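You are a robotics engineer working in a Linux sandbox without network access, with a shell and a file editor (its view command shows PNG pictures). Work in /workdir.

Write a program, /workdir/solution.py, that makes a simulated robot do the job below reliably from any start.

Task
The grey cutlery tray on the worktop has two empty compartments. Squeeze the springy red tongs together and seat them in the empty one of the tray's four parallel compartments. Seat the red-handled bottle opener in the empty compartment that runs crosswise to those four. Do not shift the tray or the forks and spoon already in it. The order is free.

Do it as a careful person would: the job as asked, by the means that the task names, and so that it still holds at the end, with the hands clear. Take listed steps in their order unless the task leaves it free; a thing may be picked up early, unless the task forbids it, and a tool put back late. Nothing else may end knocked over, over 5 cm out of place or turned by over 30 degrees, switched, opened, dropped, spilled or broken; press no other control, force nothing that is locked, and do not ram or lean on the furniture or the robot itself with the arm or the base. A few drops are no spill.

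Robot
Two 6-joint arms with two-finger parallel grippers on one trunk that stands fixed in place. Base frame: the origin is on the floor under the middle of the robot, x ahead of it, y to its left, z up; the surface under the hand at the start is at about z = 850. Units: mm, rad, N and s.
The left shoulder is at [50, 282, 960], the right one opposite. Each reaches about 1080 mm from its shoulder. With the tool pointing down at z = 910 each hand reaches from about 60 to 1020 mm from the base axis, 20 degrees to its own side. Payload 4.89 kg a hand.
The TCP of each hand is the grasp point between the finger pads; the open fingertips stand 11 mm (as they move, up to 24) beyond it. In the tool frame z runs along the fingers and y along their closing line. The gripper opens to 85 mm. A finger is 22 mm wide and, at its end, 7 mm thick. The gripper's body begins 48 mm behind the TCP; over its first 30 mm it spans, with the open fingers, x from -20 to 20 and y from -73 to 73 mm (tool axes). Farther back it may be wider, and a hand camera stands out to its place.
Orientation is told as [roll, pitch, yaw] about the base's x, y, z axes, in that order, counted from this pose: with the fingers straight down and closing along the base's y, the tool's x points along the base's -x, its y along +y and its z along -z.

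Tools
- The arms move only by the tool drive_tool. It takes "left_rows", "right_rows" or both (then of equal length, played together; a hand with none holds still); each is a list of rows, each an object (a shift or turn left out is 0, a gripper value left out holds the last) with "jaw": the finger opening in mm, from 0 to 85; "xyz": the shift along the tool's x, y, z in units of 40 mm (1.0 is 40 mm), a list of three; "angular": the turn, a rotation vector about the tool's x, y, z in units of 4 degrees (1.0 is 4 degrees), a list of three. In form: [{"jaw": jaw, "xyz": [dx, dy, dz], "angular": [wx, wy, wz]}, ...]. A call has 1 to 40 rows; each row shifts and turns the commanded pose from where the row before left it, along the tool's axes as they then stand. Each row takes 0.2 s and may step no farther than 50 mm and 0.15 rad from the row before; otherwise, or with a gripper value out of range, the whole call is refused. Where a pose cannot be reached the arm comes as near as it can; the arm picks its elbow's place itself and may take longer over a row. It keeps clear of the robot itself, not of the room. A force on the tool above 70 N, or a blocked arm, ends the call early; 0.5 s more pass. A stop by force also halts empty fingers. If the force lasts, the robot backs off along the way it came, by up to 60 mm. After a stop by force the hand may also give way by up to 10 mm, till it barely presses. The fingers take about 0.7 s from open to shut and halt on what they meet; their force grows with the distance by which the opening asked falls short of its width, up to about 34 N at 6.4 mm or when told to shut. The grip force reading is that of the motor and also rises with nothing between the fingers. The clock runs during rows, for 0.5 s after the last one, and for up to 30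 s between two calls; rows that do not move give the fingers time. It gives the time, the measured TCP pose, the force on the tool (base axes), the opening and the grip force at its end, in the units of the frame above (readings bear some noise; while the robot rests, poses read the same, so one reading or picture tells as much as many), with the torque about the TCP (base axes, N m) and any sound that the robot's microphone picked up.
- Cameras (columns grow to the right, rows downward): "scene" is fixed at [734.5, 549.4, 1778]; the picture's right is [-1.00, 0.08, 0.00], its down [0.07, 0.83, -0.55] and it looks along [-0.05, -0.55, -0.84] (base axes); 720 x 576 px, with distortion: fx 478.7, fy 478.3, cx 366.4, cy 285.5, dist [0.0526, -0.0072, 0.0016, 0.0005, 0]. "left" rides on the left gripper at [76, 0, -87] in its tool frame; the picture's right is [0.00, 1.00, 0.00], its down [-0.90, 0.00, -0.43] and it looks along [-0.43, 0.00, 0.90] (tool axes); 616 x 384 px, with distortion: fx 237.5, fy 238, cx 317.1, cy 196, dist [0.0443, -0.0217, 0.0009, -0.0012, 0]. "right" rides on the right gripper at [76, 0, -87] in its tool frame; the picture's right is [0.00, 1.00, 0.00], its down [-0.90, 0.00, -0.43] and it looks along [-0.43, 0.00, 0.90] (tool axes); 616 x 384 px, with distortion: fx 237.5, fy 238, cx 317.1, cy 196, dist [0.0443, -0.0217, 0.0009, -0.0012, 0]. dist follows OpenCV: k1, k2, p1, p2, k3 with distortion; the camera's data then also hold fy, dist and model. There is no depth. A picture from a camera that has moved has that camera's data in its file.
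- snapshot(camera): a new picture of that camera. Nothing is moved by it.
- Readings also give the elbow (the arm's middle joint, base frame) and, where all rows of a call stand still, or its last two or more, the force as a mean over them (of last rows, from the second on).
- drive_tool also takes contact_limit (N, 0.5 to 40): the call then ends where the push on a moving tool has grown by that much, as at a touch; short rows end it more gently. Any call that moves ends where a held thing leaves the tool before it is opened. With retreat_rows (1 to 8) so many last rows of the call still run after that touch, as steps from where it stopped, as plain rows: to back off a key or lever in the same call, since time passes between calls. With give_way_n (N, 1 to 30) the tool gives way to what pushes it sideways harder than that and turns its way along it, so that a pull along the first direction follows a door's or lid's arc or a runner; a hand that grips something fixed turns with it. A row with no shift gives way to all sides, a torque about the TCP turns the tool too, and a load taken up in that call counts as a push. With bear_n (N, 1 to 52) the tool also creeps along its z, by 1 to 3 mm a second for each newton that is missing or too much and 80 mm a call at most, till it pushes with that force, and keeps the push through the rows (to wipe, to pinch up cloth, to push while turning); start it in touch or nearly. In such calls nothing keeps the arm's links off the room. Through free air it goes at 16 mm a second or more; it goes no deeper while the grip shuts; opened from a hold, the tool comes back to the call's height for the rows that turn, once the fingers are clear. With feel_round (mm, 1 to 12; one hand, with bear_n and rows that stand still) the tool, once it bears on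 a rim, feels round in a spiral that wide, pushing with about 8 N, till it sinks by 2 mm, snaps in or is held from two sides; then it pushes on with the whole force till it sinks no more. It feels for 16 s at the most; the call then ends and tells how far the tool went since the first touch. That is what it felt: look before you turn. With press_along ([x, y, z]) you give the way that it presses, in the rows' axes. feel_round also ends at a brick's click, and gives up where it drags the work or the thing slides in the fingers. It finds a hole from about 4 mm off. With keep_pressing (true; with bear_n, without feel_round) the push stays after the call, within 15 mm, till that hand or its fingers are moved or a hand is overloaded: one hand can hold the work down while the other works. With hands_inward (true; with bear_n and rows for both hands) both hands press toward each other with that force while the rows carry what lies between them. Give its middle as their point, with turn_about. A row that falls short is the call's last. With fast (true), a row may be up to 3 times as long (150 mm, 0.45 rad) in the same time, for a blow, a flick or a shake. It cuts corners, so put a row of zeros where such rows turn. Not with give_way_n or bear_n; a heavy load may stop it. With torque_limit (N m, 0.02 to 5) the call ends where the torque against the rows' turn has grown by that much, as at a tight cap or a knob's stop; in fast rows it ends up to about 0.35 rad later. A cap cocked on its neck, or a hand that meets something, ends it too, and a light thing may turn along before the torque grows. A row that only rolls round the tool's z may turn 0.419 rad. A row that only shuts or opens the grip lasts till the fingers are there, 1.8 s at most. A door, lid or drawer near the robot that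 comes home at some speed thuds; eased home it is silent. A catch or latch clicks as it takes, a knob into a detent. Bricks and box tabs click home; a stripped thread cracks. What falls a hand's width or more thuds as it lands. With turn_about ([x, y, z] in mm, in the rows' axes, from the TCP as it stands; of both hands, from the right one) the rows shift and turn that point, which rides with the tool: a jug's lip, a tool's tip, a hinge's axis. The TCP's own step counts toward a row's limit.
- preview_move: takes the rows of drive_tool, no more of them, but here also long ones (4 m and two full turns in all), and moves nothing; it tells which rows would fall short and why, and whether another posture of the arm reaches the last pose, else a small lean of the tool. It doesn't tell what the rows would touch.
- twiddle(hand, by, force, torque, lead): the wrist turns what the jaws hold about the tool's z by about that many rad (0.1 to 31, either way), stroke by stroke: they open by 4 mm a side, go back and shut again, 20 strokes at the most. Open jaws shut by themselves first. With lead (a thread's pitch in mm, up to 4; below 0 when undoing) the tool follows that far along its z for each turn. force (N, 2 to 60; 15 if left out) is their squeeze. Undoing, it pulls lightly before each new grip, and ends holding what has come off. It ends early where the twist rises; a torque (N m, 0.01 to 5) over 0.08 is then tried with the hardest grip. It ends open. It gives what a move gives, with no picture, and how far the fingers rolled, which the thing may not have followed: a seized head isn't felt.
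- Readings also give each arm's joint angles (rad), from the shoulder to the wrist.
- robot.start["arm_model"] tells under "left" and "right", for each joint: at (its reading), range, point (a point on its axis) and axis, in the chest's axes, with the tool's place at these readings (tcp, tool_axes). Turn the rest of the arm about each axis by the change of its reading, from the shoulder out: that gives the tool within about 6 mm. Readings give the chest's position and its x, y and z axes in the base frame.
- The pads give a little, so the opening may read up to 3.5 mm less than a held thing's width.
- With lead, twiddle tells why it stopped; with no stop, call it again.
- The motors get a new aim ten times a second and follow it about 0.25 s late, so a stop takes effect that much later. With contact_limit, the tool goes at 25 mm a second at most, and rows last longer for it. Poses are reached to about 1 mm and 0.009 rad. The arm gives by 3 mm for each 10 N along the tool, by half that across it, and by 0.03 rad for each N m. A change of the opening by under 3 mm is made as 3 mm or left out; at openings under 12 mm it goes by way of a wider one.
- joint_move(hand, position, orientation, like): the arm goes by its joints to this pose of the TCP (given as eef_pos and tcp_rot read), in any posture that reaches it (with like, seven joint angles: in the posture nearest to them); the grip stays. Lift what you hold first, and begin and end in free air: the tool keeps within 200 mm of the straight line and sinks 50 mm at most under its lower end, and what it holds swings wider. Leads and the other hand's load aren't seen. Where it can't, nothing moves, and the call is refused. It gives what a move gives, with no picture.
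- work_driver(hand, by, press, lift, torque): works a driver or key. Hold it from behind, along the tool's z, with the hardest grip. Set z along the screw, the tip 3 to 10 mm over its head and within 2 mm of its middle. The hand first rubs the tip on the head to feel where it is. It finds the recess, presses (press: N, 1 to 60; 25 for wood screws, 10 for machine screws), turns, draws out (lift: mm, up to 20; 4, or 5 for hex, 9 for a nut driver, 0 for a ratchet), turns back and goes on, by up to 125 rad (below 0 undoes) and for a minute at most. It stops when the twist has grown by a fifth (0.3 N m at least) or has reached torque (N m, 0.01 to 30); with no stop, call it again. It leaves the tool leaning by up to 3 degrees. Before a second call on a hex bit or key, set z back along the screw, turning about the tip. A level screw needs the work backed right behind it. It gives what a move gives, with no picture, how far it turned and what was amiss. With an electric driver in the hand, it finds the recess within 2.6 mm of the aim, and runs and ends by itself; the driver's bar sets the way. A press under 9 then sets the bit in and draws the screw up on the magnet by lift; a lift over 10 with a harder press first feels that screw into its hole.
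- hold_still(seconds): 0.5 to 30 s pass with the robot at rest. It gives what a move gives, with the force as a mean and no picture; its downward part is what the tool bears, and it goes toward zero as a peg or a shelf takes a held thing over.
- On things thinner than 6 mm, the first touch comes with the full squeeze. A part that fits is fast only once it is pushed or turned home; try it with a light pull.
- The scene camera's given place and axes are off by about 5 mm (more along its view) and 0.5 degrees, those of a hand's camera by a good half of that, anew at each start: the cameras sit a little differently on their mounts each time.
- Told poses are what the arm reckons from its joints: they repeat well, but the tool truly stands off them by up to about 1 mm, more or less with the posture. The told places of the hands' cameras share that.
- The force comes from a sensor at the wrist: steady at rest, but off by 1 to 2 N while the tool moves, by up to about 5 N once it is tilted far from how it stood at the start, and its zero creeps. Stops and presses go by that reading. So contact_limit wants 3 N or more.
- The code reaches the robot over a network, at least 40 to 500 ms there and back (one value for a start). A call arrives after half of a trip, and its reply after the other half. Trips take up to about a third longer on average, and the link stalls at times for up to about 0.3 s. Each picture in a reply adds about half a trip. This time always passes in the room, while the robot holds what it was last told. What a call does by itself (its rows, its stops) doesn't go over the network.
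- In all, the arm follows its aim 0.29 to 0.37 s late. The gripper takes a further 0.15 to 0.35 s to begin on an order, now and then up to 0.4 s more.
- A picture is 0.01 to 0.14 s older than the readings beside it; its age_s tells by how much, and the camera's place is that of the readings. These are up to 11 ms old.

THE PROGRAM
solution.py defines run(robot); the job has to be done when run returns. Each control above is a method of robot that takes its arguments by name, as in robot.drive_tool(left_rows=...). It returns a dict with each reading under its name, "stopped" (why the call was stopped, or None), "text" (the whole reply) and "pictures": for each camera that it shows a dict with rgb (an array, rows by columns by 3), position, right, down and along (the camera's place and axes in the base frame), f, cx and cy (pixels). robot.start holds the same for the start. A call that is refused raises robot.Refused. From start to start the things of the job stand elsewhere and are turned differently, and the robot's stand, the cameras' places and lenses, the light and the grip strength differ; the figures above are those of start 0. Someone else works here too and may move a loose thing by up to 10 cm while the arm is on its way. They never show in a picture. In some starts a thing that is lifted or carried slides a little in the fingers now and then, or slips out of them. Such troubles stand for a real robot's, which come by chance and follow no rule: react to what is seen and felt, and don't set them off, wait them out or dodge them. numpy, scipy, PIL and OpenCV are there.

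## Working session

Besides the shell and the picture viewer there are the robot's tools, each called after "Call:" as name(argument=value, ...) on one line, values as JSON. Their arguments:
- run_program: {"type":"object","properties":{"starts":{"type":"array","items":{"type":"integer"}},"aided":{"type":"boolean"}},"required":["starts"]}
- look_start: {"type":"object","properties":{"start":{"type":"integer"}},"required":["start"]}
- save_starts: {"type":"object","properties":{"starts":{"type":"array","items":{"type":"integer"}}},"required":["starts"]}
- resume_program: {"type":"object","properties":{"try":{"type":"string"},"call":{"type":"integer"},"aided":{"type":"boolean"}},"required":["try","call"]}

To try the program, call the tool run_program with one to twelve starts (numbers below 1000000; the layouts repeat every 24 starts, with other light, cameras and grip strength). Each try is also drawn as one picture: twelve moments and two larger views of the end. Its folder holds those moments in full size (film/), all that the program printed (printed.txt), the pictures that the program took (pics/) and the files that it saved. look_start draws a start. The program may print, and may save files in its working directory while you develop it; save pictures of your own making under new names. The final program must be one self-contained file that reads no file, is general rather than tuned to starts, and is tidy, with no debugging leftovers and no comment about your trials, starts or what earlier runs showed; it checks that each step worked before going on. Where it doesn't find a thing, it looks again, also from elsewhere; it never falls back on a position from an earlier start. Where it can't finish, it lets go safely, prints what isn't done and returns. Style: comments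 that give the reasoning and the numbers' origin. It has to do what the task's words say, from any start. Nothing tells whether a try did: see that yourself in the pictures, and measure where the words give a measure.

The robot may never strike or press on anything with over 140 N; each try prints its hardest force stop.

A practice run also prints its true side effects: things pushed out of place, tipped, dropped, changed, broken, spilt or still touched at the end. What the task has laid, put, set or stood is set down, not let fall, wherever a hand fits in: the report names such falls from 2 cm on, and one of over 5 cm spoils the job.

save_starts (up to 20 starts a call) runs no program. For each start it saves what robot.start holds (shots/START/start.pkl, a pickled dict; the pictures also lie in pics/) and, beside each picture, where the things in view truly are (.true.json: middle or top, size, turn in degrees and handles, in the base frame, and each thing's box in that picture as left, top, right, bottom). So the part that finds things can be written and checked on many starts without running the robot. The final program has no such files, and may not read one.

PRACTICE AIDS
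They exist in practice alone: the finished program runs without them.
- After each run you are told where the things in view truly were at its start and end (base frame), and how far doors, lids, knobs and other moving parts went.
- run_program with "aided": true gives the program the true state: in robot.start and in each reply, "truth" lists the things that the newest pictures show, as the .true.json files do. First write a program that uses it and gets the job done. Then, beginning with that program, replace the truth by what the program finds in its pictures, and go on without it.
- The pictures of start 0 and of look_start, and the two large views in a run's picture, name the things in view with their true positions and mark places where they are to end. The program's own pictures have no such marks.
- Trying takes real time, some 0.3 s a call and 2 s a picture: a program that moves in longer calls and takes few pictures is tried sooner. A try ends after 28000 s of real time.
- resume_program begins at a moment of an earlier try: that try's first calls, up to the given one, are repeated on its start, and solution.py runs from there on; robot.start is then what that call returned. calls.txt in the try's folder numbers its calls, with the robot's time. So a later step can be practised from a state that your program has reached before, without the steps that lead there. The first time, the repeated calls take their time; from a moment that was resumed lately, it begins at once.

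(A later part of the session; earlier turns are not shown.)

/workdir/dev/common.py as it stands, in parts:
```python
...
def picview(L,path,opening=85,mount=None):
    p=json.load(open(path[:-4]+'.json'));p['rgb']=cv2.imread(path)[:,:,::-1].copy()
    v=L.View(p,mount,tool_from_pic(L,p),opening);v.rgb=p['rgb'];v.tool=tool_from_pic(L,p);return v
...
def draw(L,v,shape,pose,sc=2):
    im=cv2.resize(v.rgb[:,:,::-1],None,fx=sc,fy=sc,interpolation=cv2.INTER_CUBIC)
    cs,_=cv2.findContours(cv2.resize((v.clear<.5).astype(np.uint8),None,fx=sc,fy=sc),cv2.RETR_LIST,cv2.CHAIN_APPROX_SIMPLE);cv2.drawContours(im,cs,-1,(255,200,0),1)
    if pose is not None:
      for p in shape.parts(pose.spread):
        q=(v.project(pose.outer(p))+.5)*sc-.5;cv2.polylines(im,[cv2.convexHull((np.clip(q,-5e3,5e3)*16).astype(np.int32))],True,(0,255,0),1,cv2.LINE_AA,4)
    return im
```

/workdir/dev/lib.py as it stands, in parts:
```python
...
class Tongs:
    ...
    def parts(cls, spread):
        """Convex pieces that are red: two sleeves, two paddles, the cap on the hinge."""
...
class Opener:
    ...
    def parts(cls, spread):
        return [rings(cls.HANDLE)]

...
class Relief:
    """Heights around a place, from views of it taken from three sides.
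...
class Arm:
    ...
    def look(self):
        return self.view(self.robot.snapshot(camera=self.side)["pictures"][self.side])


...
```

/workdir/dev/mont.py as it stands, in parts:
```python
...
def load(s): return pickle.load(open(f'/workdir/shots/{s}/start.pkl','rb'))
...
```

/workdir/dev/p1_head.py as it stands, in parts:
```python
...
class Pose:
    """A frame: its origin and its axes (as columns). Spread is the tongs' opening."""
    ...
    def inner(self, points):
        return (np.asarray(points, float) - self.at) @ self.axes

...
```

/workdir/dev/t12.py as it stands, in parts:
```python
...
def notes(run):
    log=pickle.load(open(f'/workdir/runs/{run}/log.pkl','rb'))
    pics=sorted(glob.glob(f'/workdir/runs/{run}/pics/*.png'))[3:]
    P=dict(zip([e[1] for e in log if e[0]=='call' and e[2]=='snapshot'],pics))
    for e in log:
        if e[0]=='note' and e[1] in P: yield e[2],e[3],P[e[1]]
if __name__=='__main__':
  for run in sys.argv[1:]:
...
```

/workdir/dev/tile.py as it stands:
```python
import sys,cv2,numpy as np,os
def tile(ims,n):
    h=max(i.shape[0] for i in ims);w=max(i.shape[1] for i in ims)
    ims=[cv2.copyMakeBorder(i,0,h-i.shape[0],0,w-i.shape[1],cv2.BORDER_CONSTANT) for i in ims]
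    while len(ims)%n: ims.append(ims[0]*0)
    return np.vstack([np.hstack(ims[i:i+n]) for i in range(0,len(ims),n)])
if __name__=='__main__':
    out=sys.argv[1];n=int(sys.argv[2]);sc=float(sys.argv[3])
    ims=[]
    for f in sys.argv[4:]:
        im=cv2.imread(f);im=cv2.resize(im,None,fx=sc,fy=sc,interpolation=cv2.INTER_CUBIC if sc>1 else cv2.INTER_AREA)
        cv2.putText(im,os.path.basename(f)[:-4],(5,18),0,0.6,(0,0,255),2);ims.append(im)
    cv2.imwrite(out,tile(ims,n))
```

Call:
run_program(starts=[0,11,5], aided=true)

```text
start 0: the program ran to its end; ended at 560 s after 217 calls; force stops 0; side effects: none; picture: runs/017_start0/film.png
truly, at the start (base frame, mm): tongs middle [622.0, -396.0, 865.0], turned 111.0 degrees; cutlery tray top [825.0, 62.0, 854.0], turned 79.0 degrees; bottle opener middle [625.0, 356.0, 862.0], turned -98.0 degrees; cutlery tray top [638.0, -6.0, 854.0], turned 79.0 degrees; cereal bowl middle [810.0, 270.0, 884.0], turned -90.0 degrees; sponge middle [780.0, 430.0, 866.0]; fork middle [779.0, -123.0, 865.0], turned 169.0 degrees; fork middle [795.0, -155.0, 865.0], turned 169.0 degrees; fork middle [779.0, -82.0, 865.0], turned 169.0 degrees; tumbler middle [765.0, -340.0, 896.0], turned -90.0 degrees; cutlery tray middle [773.0, -32.0, 875.0], turned 79.0 degrees; fork middle [819.0, -62.0, 865.0], turned 169.0 degrees; spoon middle [823.0, -8.0, 863.0], turned 171.0 degrees; dish brush middle [935.0, 290.0, 870.0], turned -87.0 degrees
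truly, at the end (base frame, mm): tongs middle [828.0, 72.0, 869.0], turned -15.0 degrees; cutlery tray top [826.0, 62.0, 854.0], turned 79.0 degrees; bottle opener middle [626.0, 353.0, 862.0], turned -98.0 degrees; cutlery tray top [638.0, -6.0, 854.0], turned 79.0 degrees; mug middle [775.0, -510.0, 897.0], turned -110.0 degrees; tumbler middle [765.0, -340.0, 896.0], turned -90.0 degrees; sponge middle [780.0, 430.0, 866.0]; mug middle [780.0, -690.0, 897.0], turned -75.0 degrees
truly, parts that move: toaster cancel button slides from 0 (shut) to 2 (open) mm: -0 at the start, -0 to -0 on the way, -0 at the end; toaster browning dial turns from 0 (shut) to 250 (open) degrees: 100 at the start, 100 to 100 on the way, 100 at the end; toaster lever slides from 0 (shut) to 76 (open) mm: -0 at the start, -0 to -0 on the way, -0 at the end; kettle switch turns from 0 (shut) to 14 (open) degrees: 0 at the start, 0 to 0 on the way, 0 at the end; kettle lid turns from 0 (shut) to 82 (open) degrees: -0 at the start, -0 to -0 on the way, -0 at the end
Trying again: the bottle opener no longer lay where seen.
Trying again: lost hold of the bottle opener.
Trying again: lost hold of the bottle opener.
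Trying again: lost hold of the bottle opener.
Trying again: lost hold of the bottle opener.
Trying again: lost hold of the bottle opener.
Trying again: lost hold of the bottle opener.
Trying again: lost hold of the bottle opener.
Not seated: bottle opener

start 11: the program ran to its end; ended at 366 s after 129 calls; force stops 0; side effects: none; picture: runs/017_start11/film.png
truly, at the start (base frame, mm): tongs middle [556.0, -429.0, 865.0], turned -96.0 degrees; cutlery tray top [590.0, 67.0, 854.0], turned 105.0 degrees; bottle opener middle [524.0, 459.0, 862.0], turned -16.0 degrees; cutlery tray top [450.0, -75.0, 854.0], turned 105.0 degrees; cereal bowl middle [710.0, 270.0, 884.0], turned -90.0 degrees; fork middle [628.0, -119.0, 865.0], turned -165.0 degrees; fork middle [657.0, -141.0, 865.0], turned -165.0 degrees; fork middle [611.0, -83.0, 865.0], turned -165.0 degrees; tumbler middle [665.0, -340.0, 896.0], turned -90.0 degrees; cutlery tray middle [584.0, -40.0, 875.0], turned 105.0 degrees; fork middle [638.0, -47.0, 865.0], turned -165.0 degrees; spoon middle [619.0, 3.0, 863.0], turned -163.0 degrees; sponge middle [680.0, 430.0, 866.0]; toaster cancel button middle [775.0, -340.0, 888.0], slid to -0.0 (shut 0.0, open 2.0); dish brush middle [835.0, 290.0, 870.0], turned -87.0 degrees; toaster browning dial middle [771.0, -400.0, 888.0], turned to 100.0 degrees (shut 0.0, open 250.0)
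truly, at the end (base frame, mm): tongs middle [589.0, 77.0, 869.0], turned 11.0 degrees; cutlery tray top [592.0, 68.0, 854.0], turned 104.0 degrees; bottle opener middle [450.0, -79.0, 866.0], turned -75.0 degrees; cutlery tray top [451.0, -74.0, 854.0], turned 104.0 degrees; mug middle [675.0, -510.0, 897.0], turned -110.0 degrees; sponge middle [680.0, 430.0, 866.0]; tumbler middle [665.0, -340.0, 896.0], turned -90.0 degrees; slice of bread middle [659.0, 660.0, 863.0]; mug middle [680.0, -690.0, 897.0], turned -75.0 degrees; side plate middle [660.0, 660.0, 860.0], turned -90.0 degrees; toaster browning dial middle [771.0, -400.0, 888.0], turned to 100.0 degrees (shut 0.0, open 250.0); cereal bowl middle [710.0, 270.0, 884.0], turned -90.0 degrees; toaster cancel button middle [775.0, -340.0, 888.0], slid to -0.0 (shut 0.0, open 2.0); sink plug middle [810.0, 480.0, 863.0], turned -90.0 degrees; toaster lever middle [881.0, -370.0, 976.0], slid to -0.0 (shut 0.0, open 76.0); fork middle [657.0, -140.0, 865.0], turned -166.0 degrees
truly, parts that move: toaster cancel button slides from 0 (shut) to 2 (open) mm: -0 at the start, -0 to -0 on the way, -0 at the end; toaster browning dial turns from 0 (shut) to 250 (open) degrees: 100 at the start, 100 to 100 on the way, 100 at the end; toaster lever slides from 0 (shut) to 76 (open) mm: -0 at the start, -0 to -0 on the way, -0 at the end
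Trying again: the tongs no longer lay where seen.
The tongs and the bottle opener are seated.

start 5: the program ran to its end; ended at 432 s after 174 calls; force stops 0; side effects: bottle opener tipped; picture: runs/017_start5/film.png
truly, at the start (base frame, mm): tongs middle [545.0, -383.0, 865.0], turned -84.0 degrees; cutlery tray top [606.0, 60.0, 854.0], turned 85.0 degrees; bottle opener middle [548.0, 397.0, 862.0], turned -124.0 degrees; cutlery tray top [427.0, -27.0, 854.0], turned 85.0 degrees; fork middle [579.0, -129.0, 865.0], turned 175.0 degrees; fork middle [598.0, -159.0, 865.0], turned 175.0 degrees; fork middle [575.0, -88.0, 865.0], turned 175.0 degrees; fork middle [613.0, -64.0, 865.0], turned 175.0 degrees; cutlery tray middle [564.0, -39.0, 875.0], turned 85.0 degrees; spoon middle [612.0, -10.0, 863.0], turned 177.0 degrees; tumbler middle [715.0, -340.0, 896.0], turned -90.0 degrees; cereal bowl middle [760.0, 270.0, 884.0], turned -90.0 degrees; toaster cancel button middle [825.0, -340.0, 888.0], slid to -0.0 (shut 0.0, open 2.0); sponge middle [730.0, 430.0, 866.0]; toaster browning dial middle [821.0, -400.0, 888.0], turned to 100.0 degrees (shut 0.0, open 250.0)
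truly, at the end (base frame, mm): tongs middle [608.0, 70.0, 869.0], turned -9.0 degrees; cutlery tray top [607.0, 60.0, 854.0], turned 85.0 degrees; bottle opener middle [500.0, 339.0, 857.0], turned -29.0 degrees; cutlery tray top [427.0, -26.0, 854.0], turned 85.0 degrees; mug middle [725.0, -510.0, 897.0], turned -110.0 degrees; tumbler middle [715.0, -340.0, 896.0], turned -90.0 degrees; sponge middle [730.0, 430.0, 866.0]; slice of bread middle [709.0, 660.0, 863.0]; mug middle [730.0, -690.0, 897.0], turned -75.0 degrees; side plate middle [710.0, 660.0, 860.0], turned -90.0 degrees; toaster browning dial middle [821.0, -400.0, 888.0], turned to 100.0 degrees (shut 0.0, open 250.0); fork middle [599.0, -158.0, 865.0], turned 175.0 degrees; cereal bowl middle [760.0, 270.0, 884.0], turned -90.0 degrees; toaster cancel button middle [825.0, -340.0, 888.0], slid to -0.0 (shut 0.0, open 2.0); fork middle [580.0, -129.0, 865.0], turned 175.0 degrees
truly, parts that move: toaster cancel button slides from 0 (shut) to 2 (open) mm: -0 at the start, -0 to -0 on the way, -0 at the end; toaster browning dial turns from 0 (shut) to 250 (open) degrees: 100 at the start, 100 to 100 on the way, 100 at the end; top left drawer slides from 0 (shut) to 400 (open) mm: 0 at the start, 0 to 0 on the way, 0 at the end
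Trying again: the left arm was stopped: stopped in row 5 (left hand): the held thing left the tool; the commanded pose is now the measured one.
Trying again: the left arm was stopped: stopped in row 5 (left hand): the held thing left the tool; the commanded pose is now the measured one.
Trying again: the bottle opener no longer lay where seen.
Trying again: the bottle opener no longer lay where seen.
Trying again: the bottle opener no longer lay where seen.
Trying again: the bottle opener no longer lay where seen.
Trying again: the bottle opener no longer lay where seen.
Trying again: the bottle opener no longer lay where seen.
Not seated: bottle opener
```

```bash
cd /workdir/runs; head -62 017_start0/notes.txt | cut -c1-190; echo; head -30 017_start11/notes.txt | cut -c1-190; echo; sed -n '1,58p' 017_start5/notes.txt | cut -c1-190
```

```text
8 t19 survey right [773.7 -31.9] 79.13 3 [1.3 1.1 -1.8] [0.164 -0.026 0.004]
14 t33 sight ton [683.3 -508.0 865.0][0.0 0.0 111.7] 0.99 T[622.0, -396.0, 865.0] 111.0 0
14 t33 plan right 98 [92.7 0.0 17.3][180.0 -17.2 0.0] 54 room 15.23 [102.0 93.0 869.0][0.0 0.0 -90.0]s-0.033
17 t43 confirm [-0.5 0.7] -0.12
19 t50 confirm [1.0 -0.1] 0.01
20 t53 jaw 0 12.80 34.00 [0.0 0.3 2.9]
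22 t55 held 0.00 -1.00 0.99 T[638.0, -390.0, 1002.0] 104.0 0
24 t62 held -0.50 -1.00 0.99 T[702.0, -451.0, 1004.0] -61.0 0
27 t68 held -0.25 -1.00 0.99 T[862.0, 48.0, 1004.0] -26.0 0
29 t70 held -0.25 -1.50 0.99 T[825.0, 60.0, 941.0] -26.0 0
30 t78 stop 6 [794.3 71.9 887.2] stopped in row 34 (right hand): the forc [-0.3 0.5 1.2]
30 t78 lowered dz 0.91 [773.5 -32.1] 79.08
32 t82 stop 3 [793.5 67.8 888.8] stopped in row 4 (right hand): the force [-0.400 0.100 -0.200]
33 t84 jaw 36 35.60 0.10 [-0.2 -0.2 0.8]
42 t104 sight ton [702.6 89.9 874.4][3.8 0.6 -12.5]s-0.039 0.95 T[828.0, 72.0, 869.0] -15.0 0
42 t104 seated [106.3 92.7 874.4][3.8 0.6 -91.6]s-0.039
50 t128 survey left [774.2 -31.0] 78.99 3 [1.2 -3.2 1.2] [0.111 -0.018 0.005]
56 t142 sight bot [626.1 357.0 859.3][-0.0 6.9 -98.2] 1.00 T[625.0, 356.0, 862.0] -98.0 0
62 t154 sight bot [625.8 357.2 861.5][0.0 0.0 -98.8] 0.99 T[625.0, 356.0, 862.0] -98.0 0
62 t154 plan left 0 [0.0 0.0 16.4][180.0 0.0 0.0] 37 room 62.40 [0.0 138.0 865.5][0.0 0.0 180.0]
63 t162 jaw 37 36.80 0.00 [-0.500 0.100 0.400]
65 t164 confirm [-2.4 -0.3] 0.02
67 t170 TROUBLE confirm the bottle opener no longer lay where seen
67 t170 jaw 37 36.80 0.00 [-0.500 -0.100 0.400]
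76 t187 sight bot [676.7 331.1 861.5][0.0 0.0 -106.5] 1.00 T[676.0, 330.0, 862.0] -106.0 0
82 t200 sight bot [676.8 331.0 861.5][0.0 0.0 -106.1] 1.00 T[676.0, 330.0, 862.0] -106.0 0
82 t200 plan left 0 [0.0 0.0 16.4][180.0 0.0 0.0] 37 room 17.75 [0.0 138.0 865.5][0.0 0.0 180.0]
83 t208 jaw 37 37.20 0.20 [-0.8 0.0 0.5]
85 t210 confirm [-2.0 -0.0] -0.06
87 t217 confirm [-0.6 -0.3] 0.35
88 t219 jaw 0 19.60 34.00 [-0.6 -0.1 0.7]
90 t221 held -1.75 0.00 0.31 T[676.0, 329.0, 1004.0] -106.0 1
90 t221 TROUBLE check_hold lost hold of the bottle opener
92 t231 stop 7 [626.0 357.3 878.5] stopped in row 38 (left hand): the force [-0.5 0.1 1.9]
93 t233 jaw 37 36.80 0.00 [-0.9 0.1 1.1]
93 t233 lay_down 
101 t247 sight bot [625.8 355.0 861.5][0.0 0.0 -99.0] 0.99 T[625.0, 353.0, 862.0] -99.0 0
101 t247 plan left 0 [0.0 0.0 16.4][180.0 0.0 0.0] 37 room 61.01 [0.0 138.0 865.5][0.0 0.0 180.0]
102 t255 jaw 37 37.20 0.10 [-0.8 0.0 0.5]
104 t262 confirm [-1.6 -0.5] 0.05
106 t268 confirm [-0.9 0.2] -0.02
107 t271 jaw 0 19.60 34.00 [-0.4 -0.2 1.0]
109 t273 held -1.75 -0.50 0.11 T[625.0, 353.0, 1004.0] -99.0 1
109 t273 TROUBLE check_hold lost hold of the bottle opener
111 t282 stop 7 [626.1 357.2 879.4] stopped in row 38 (left hand): the force [0.0 -0.6 1.5]
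112 t285 jaw 37 37.20 0.10 [-0.1 -0.5 0.7]
112 t285 lay_down 
120 t299 sight bot [626.5 355.6 861.5][0.0 0.0 -99.1] 0.98 T[626.0, 354.0, 862.0] -99.0 0
120 t299 plan left 0 [0.0 0.0 16.4][180.0 0.0 0.0] 37 room 60.76 [0.0 138.0 865.5][0.0 0.0 180.0]
121 t306 jaw 37 36.80 0.10 [-0.6 -0.4 0.5]
123 t313 confirm [-1.9 -0.4] 0.14
125 t320 confirm [-0.8 0.0] 0.00
126 t322 jaw 0 19.60 33.30 [0.0 -0.5 0.8]
128 t324 held -1.50 -0.50 0.34 T[626.0, 354.0, 1003.0] -98.0 1
128 t324 TROUBLE check_hold lost hold of the bottle opener
130 t334 stop 7 [626.5 356.7 879.2] stopped in row 38 (left hand): the force [0.0 -0.5 1.8]
131 t336 jaw 37 36.80 0.10 [-0.3 -0.6 0.6]
131 t336 lay_down 
139 t350 sight bot [626.7 355.0 861.5][0.0 0.0 -99.0] 0.98 T[626.0, 353.0, 862.0] -98.0 0
139 t350 plan left 0 [0.0 0.0 16.4][180.0 0.0 0.0] 37 room 61.17 [0.0 138.0 865.5][0.0 0.0 180.0]
140 t358 jaw 37 36.80 0.20 [-0.6 -0.9 0.6]
142 t364 confirm [-1.7 -0.2] 0.13

8 t21 survey right [582.9 -39.0] 104.50 3 [-0.2 -0.3 0.5] [-0.023 0.069 0.044]
14 t36 sight ton [553.5 -300.0 865.0][0.0 0.0 -95.8] 0.99 T[556.0, -429.0, 865.0] -96.0 0
14 t36 plan right 98 [92.2 -2.8 18.5][-171.0 -17.0 -2.6] 54 room 17.81 [102.0 93.0 869.0][0.0 0.0 -90.0]s-0.033
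17 t52 confirm [0.227 0.100] -0.14
19 t59 TROUBLE confirm the tongs no longer lay where seen
28 t79 sight ton [569.5 -214.2 865.0][0.0 0.0 -90.4] 0.99 T[584.0, -342.0, 865.0] -90.0 0
34 t95 sight ton [569.3 -214.3 865.0][0.0 0.0 -90.4] 0.99 T[584.0, -342.0, 865.0] -90.0 0
34 t95 plan right 50 [50.0 0.0 18.1][180.0 0.0 0.0] 43 room 10.56 None
37 t106 confirm [-0.5 -0.5] -0.01
39 t113 confirm [1.3 -0.1] 0.08
40 t116 jaw 0 14.80 31.00 [0.7 -0.4 3.5]
44 t132 lay_down 
52 t148 sight ton [552.2 -299.3 865.0][0.0 0.0 -96.1] 0.99 T[554.0, -428.0, 865.0] -96.0 0
52 t148 plan right 98 [92.7 0.0 17.3][180.0 -17.2 0.0] 54 room 2.99 [102.0 93.0 869.0][0.0 0.0 -90.0]s-0.033
55 t164 confirm [-0.261 -0.290] 0.05
57 t171 confirm [1.9 0.1] 0.01
58 t175 jaw 0 12.70 31.10 [-0.6 1.1 4.0]
60 t177 held 0.50 13.50 0.99 T[536.0, -425.0, 991.0] -104.0 15
62 t181 held -0.25 13.50 0.99 T[519.0, -413.0, 1029.0] -45.0 14
65 t187 held -3.00 21.00 1.00 T[626.0, 71.0, 1023.0] -1.0 21
67 t190 held -2.75 21.00 1.00 T[590.0, 67.0, 981.0] -1.0 21
69 t203 stop 6 [558.1 66.3 892.7] stopped in row 16 (right hand): the forc [-0.1 0.9 2.1]
69 t203 lowered dz 6.41 [582.6 -38.8] 104.49
71 t209 stop 3 [559.7 60.2 892.7] stopped in row 7 (right hand): the force [0.4 1.2 1.8]
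72 t211 jaw 36 36.00 0.10 [0.4 1.2 1.6]
81 t234 sight ton [468.0 40.5 874.9][-2.0 0.6 12.8]s-0.038 0.97 T[590.0, 78.0, 869.0] 11.0 0
81 t234 seated [105.4 91.1 874.9][-2.0 0.6 -91.7]s-0.038
89 t259 survey left [584.0 -37.4] 104.50 3 [0.6 1.2 -3.0] [-0.037 0.227 0.084]
95 t276 sight bot [522.5 460.2 856.2][0.1 7.7 -16.1] 1.00 T[524.0, 459.0, 862.0] -16.0 0
101 t289 sight bot [521.9 459.7 861.5][0.0 0.0 -16.7] 1.00 T[524.0, 459.0, 862.0] -16.0 0

8 t20 survey right [563.9 -38.6] 85.00 3 [0.4 0.8 -7.4] [-0.340 0.039 0.026]
14 t33 sight ton [516.8 -258.0 865.0][0.0 0.0 -84.2] 0.99 T[545.0, -383.0, 865.0] -84.0 0
14 t33 plan right 98 [92.7 0.0 17.3][180.0 -17.2 0.0] 54 room 78.19 [102.0 93.0 869.0][0.0 0.0 -90.0]s-0.033
17 t48 confirm [-0.9 -0.1] -0.03
19 t55 confirm [1.2 -0.1] 0.05
20 t57 jaw 0 12.70 45.20 [-0.2 -1.1 2.5]
22 t60 held 0.25 14.00 1.00 T[528.0, -384.0, 992.0] -92.0 17
24 t63 held 0.25 14.00 0.99 T[496.0, -376.0, 1032.0] -57.0 17
27 t67 held -2.00 17.50 0.99 T[643.0, 50.0, 1029.0] -21.0 20
29 t70 held -1.25 18.00 0.99 T[607.0, 59.0, 976.0] -21.0 20
31 t82 stop 6 [575.1 67.4 887.8] stopped in row 14 (right hand): the forc [-0.8 -0.3 0.2]
31 t82 lowered dz 1.51 [564.2 -39.2] 84.91
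33 t87 stop 3 [573.9 62.8 887.9] stopped in row 7 (right hand): the force [0.300 -0.300 -0.300]
34 t89 jaw 36 35.60 0.00 [-0.100 -0.200 0.300]
43 t109 sight ton [481.2 75.4 875.3][0.4 0.2 -6.8]s-0.038 0.98 T[608.0, 70.0, 869.0] -9.0 0
43 t109 seated [106.8 92.8 875.3][0.4 0.2 -91.7]s-0.038
51 t133 survey left [564.9 -37.2] 84.75 3 [1.3 2.0 3.7] [0.028 0.265 0.085]
57 t147 sight bot [548.1 399.1 861.5][0.0 0.0 -124.2] 0.98 T[548.0, 397.0, 862.0] -124.0 0
63 t159 sight bot [548.3 399.2 861.5][0.0 0.0 -124.5] 1.00 T[548.0, 397.0, 862.0] -124.0 0
63 t159 plan left -40 [-40.0 0.0 16.4][180.0 0.0 0.0] 37 room 58.33 [0.0 138.0 865.5][0.0 0.0 180.0]
64 t166 jaw 37 37.30 0.00 [-0.7 -0.6 0.7]
66 t170 confirm [-0.412 -0.398] 0.23
68 t176 confirm [-0.103 -0.062] 0.06
69 t179 jaw 0 22.70 44.60 [-0.2 -0.7 1.7]
70 t180 stop None [570.3 432.6 1020.2] stopped in row 5 (left hand): the held t [0.100 -0.300 0.200]
70 t180 TROUBLE put_in_tray the left arm was stopped: stopped in row 5 (left hand): the held thing
78 t194 sight bot [549.7 403.1 861.5][0.0 0.0 -124.9] 0.99 T[549.0, 401.0, 861.0] -125.0 18
78 t194 plan left -40 [-40.0 0.0 16.4][180.0 0.0 0.0] 37 room 57.64 [0.0 138.0 865.5][0.0 0.0 180.0]
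79 t201 jaw 37 36.70 0.20 [-0.300 -0.100 -0.100]
81 t207 confirm [-0.055 0.044] 0.21
83 t213 confirm [-0.399 -0.240] 0.09
84 t216 jaw 0 22.70 44.90 [0.1 -0.4 0.6]
86 t217 held -3.25 -2.50 1.00 T[554.0, 407.0, 974.0] -122.0 40
88 t222 held -3.75 -3.50 1.00 T[501.0, 414.0, 975.0] -38.0 40
89 t224 stop None [474.7 329.4 1021.8] stopped in row 5 (left hand): the held t [0.6 -0.1 -1.0]
89 t224 TROUBLE put_in_tray the left arm was stopped: stopped in row 5 (left hand): the held thing
97 t237 sight bot [456.0 365.4 861.5][0.0 0.0 149.8] 0.93 T[500.0, 339.0, 857.0] -29.0 161
103 t250 sight bot [456.7 364.7 864.7][-0.0 -6.7 150.1] 0.96 T[500.0, 339.0, 857.0] -29.0 161
103 t250 plan left -40 [-40.0 0.0 16.4][180.0 0.0 0.0] 37 room 114.13 [0.0 138.0 865.5][0.0 0.0 0.0]
104 t257 jaw 37 37.50 0.00 [0.0 -0.9 -0.3]
106 t263 TROUBLE confirm the bottle opener no longer lay where seen
114 t278 sight bot [456.7 365.0 863.7][-0.0 -6.7 150.2] 0.94 T[500.0, 339.0, 857.0] -29.0 161
114 t278 plan left -40 [-40.0 0.0 16.4][180.0 0.0 0.0] 37 room 53.88 [0.0 138.0 865.5][0.0 0.0 0.0]
115 t284 jaw 37 37.30 0.00 [-0.400 -0.500 0.100]
117 t290 TROUBLE confirm the bottle opener no longer lay where seen
125 t305 sight bot [456.6 364.9 863.3][-0.0 -6.4 150.2] 0.96 T[500.0, 339.0, 857.0] -29.0 161
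125 t305 plan left -40 [-40.0 0.0 16.4][180.0 0.0 0.0] 37 room 115.22 [0.0 138.0 865.5][0.0 0.0 0.0]
126 t313 jaw 37 37.50 0.00 [0.5 -0.6 -0.5]
128 t318 TROUBLE confirm the bottle opener no longer lay where seen
136 t333 sight bot [456.7 364.9 863.3][-0.1 -6.4 150.2] 0.97 T[500.0, 339.0, 857.0] -29.0 161
136 t333 plan left -40 [-40.0 0.0 16.4][180.0 0.0 0.0] 37 room 115.95 [0.0 138.0 865.5][0.0 0.0 0.0]
137 t340 jaw 37 36.70 0.00 [0.100 -0.400 -0.300]
139 t346 TROUBLE confirm the bottle opener no longer lay where seen
147 t361 sight bot [456.4 364.8 864.4][0.1 -6.7 150.2] 0.95 T[500.0, 339.0, 857.0] -29.0 161
147 t361 plan left -40 [-40.0 0.0 16.4][180.0 0.0 0.0] 37 room 112.58 [0.0 138.0 865.5][0.0 0.0 0.0]
148 t367 jaw 37 37.50 0.10 [-0.2 -0.3 -0.7]
150 t373 TROUBLE confirm the bottle opener no longer lay where seen
158 t388 sight bot [456.5 364.8 864.8][-0.0 -7.7 150.3] 0.96 T[500.0, 339.0, 857.0] -29.0 161
```

```bash
cd /workdir/dev; cat > t14.py <<'E'
from common import *
import sys,glob,lib as L
def sights(run):
    log=pickle.load(open(f'/workdir/runs/{run}/log.pkl','rb'))
    pics=sorted(glob.glob(f'/workdir/runs/{run}/pics/*.png'))[3:]
    snaps=[e[1] for e in log if e[0]=='call' and e[2]=='snapshot'];tray=None
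    for e in log:
        if e[0]=='note' and 'tray' in e[3]:tray=L.Pose(*e[3]['tray'])
        if e[0]=='note' and e[2]=='sight':
            k=snaps.index(e[1]);n=e[3]
            yield e[1],[picview(L,p,85,n['mount']) for p in pics[k-2:k+1]],(L.Tongs if n['shape']=='tongs' else L.Opener),n['pose'] and L.Pose(*n['pose']),tray,n['truth']
def relief_image(views,sh,pose,tray):
    r=L.Relief(views,sh,pose,tray);im=np.zeros((384,616,3),np.uint8)
    p=r.points[np.argsort(r.points[:,2])];q=pose.inner(p)
    col=cv2.applyColorMap(np.clip((p[:,2]-850)*2.1,0,255).astype(np.uint8)[:,None],cv2.COLORMAP_JET)[:,0]
    for (x,y,_),c in zip(q,col):cv2.circle(im,(int(308-y),int(192-x+sh.middle)),1,c.tolist(),-1)
    for part in sh.parts(pose.spread):cv2.polylines(im,[cv2.convexHull(np.c_[308-part[:,1],192-part[:,0]+sh.middle].astype(np.int32))],True,(255,255,255))
    return im
if __name__=='__main__':
    ims=[]
    for a in sys.argv[1:]:
        run,ns=a.split(':');ns=[int(x) for x in ns.split(',')]
        for n,views,sh,pose,tray,T in sights(run):
            if n in ns: ims+=[draw(L,v,sh,pose,1) for v in views[::2]]+[relief_image(views,sh,pose,tray)]
    cv2.imwrite('m0.png',tile(ims,3))
E
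python3 t14.py 017_start5:103 017_start11:34,52 017_start0:82
```

```text
(no output)
```

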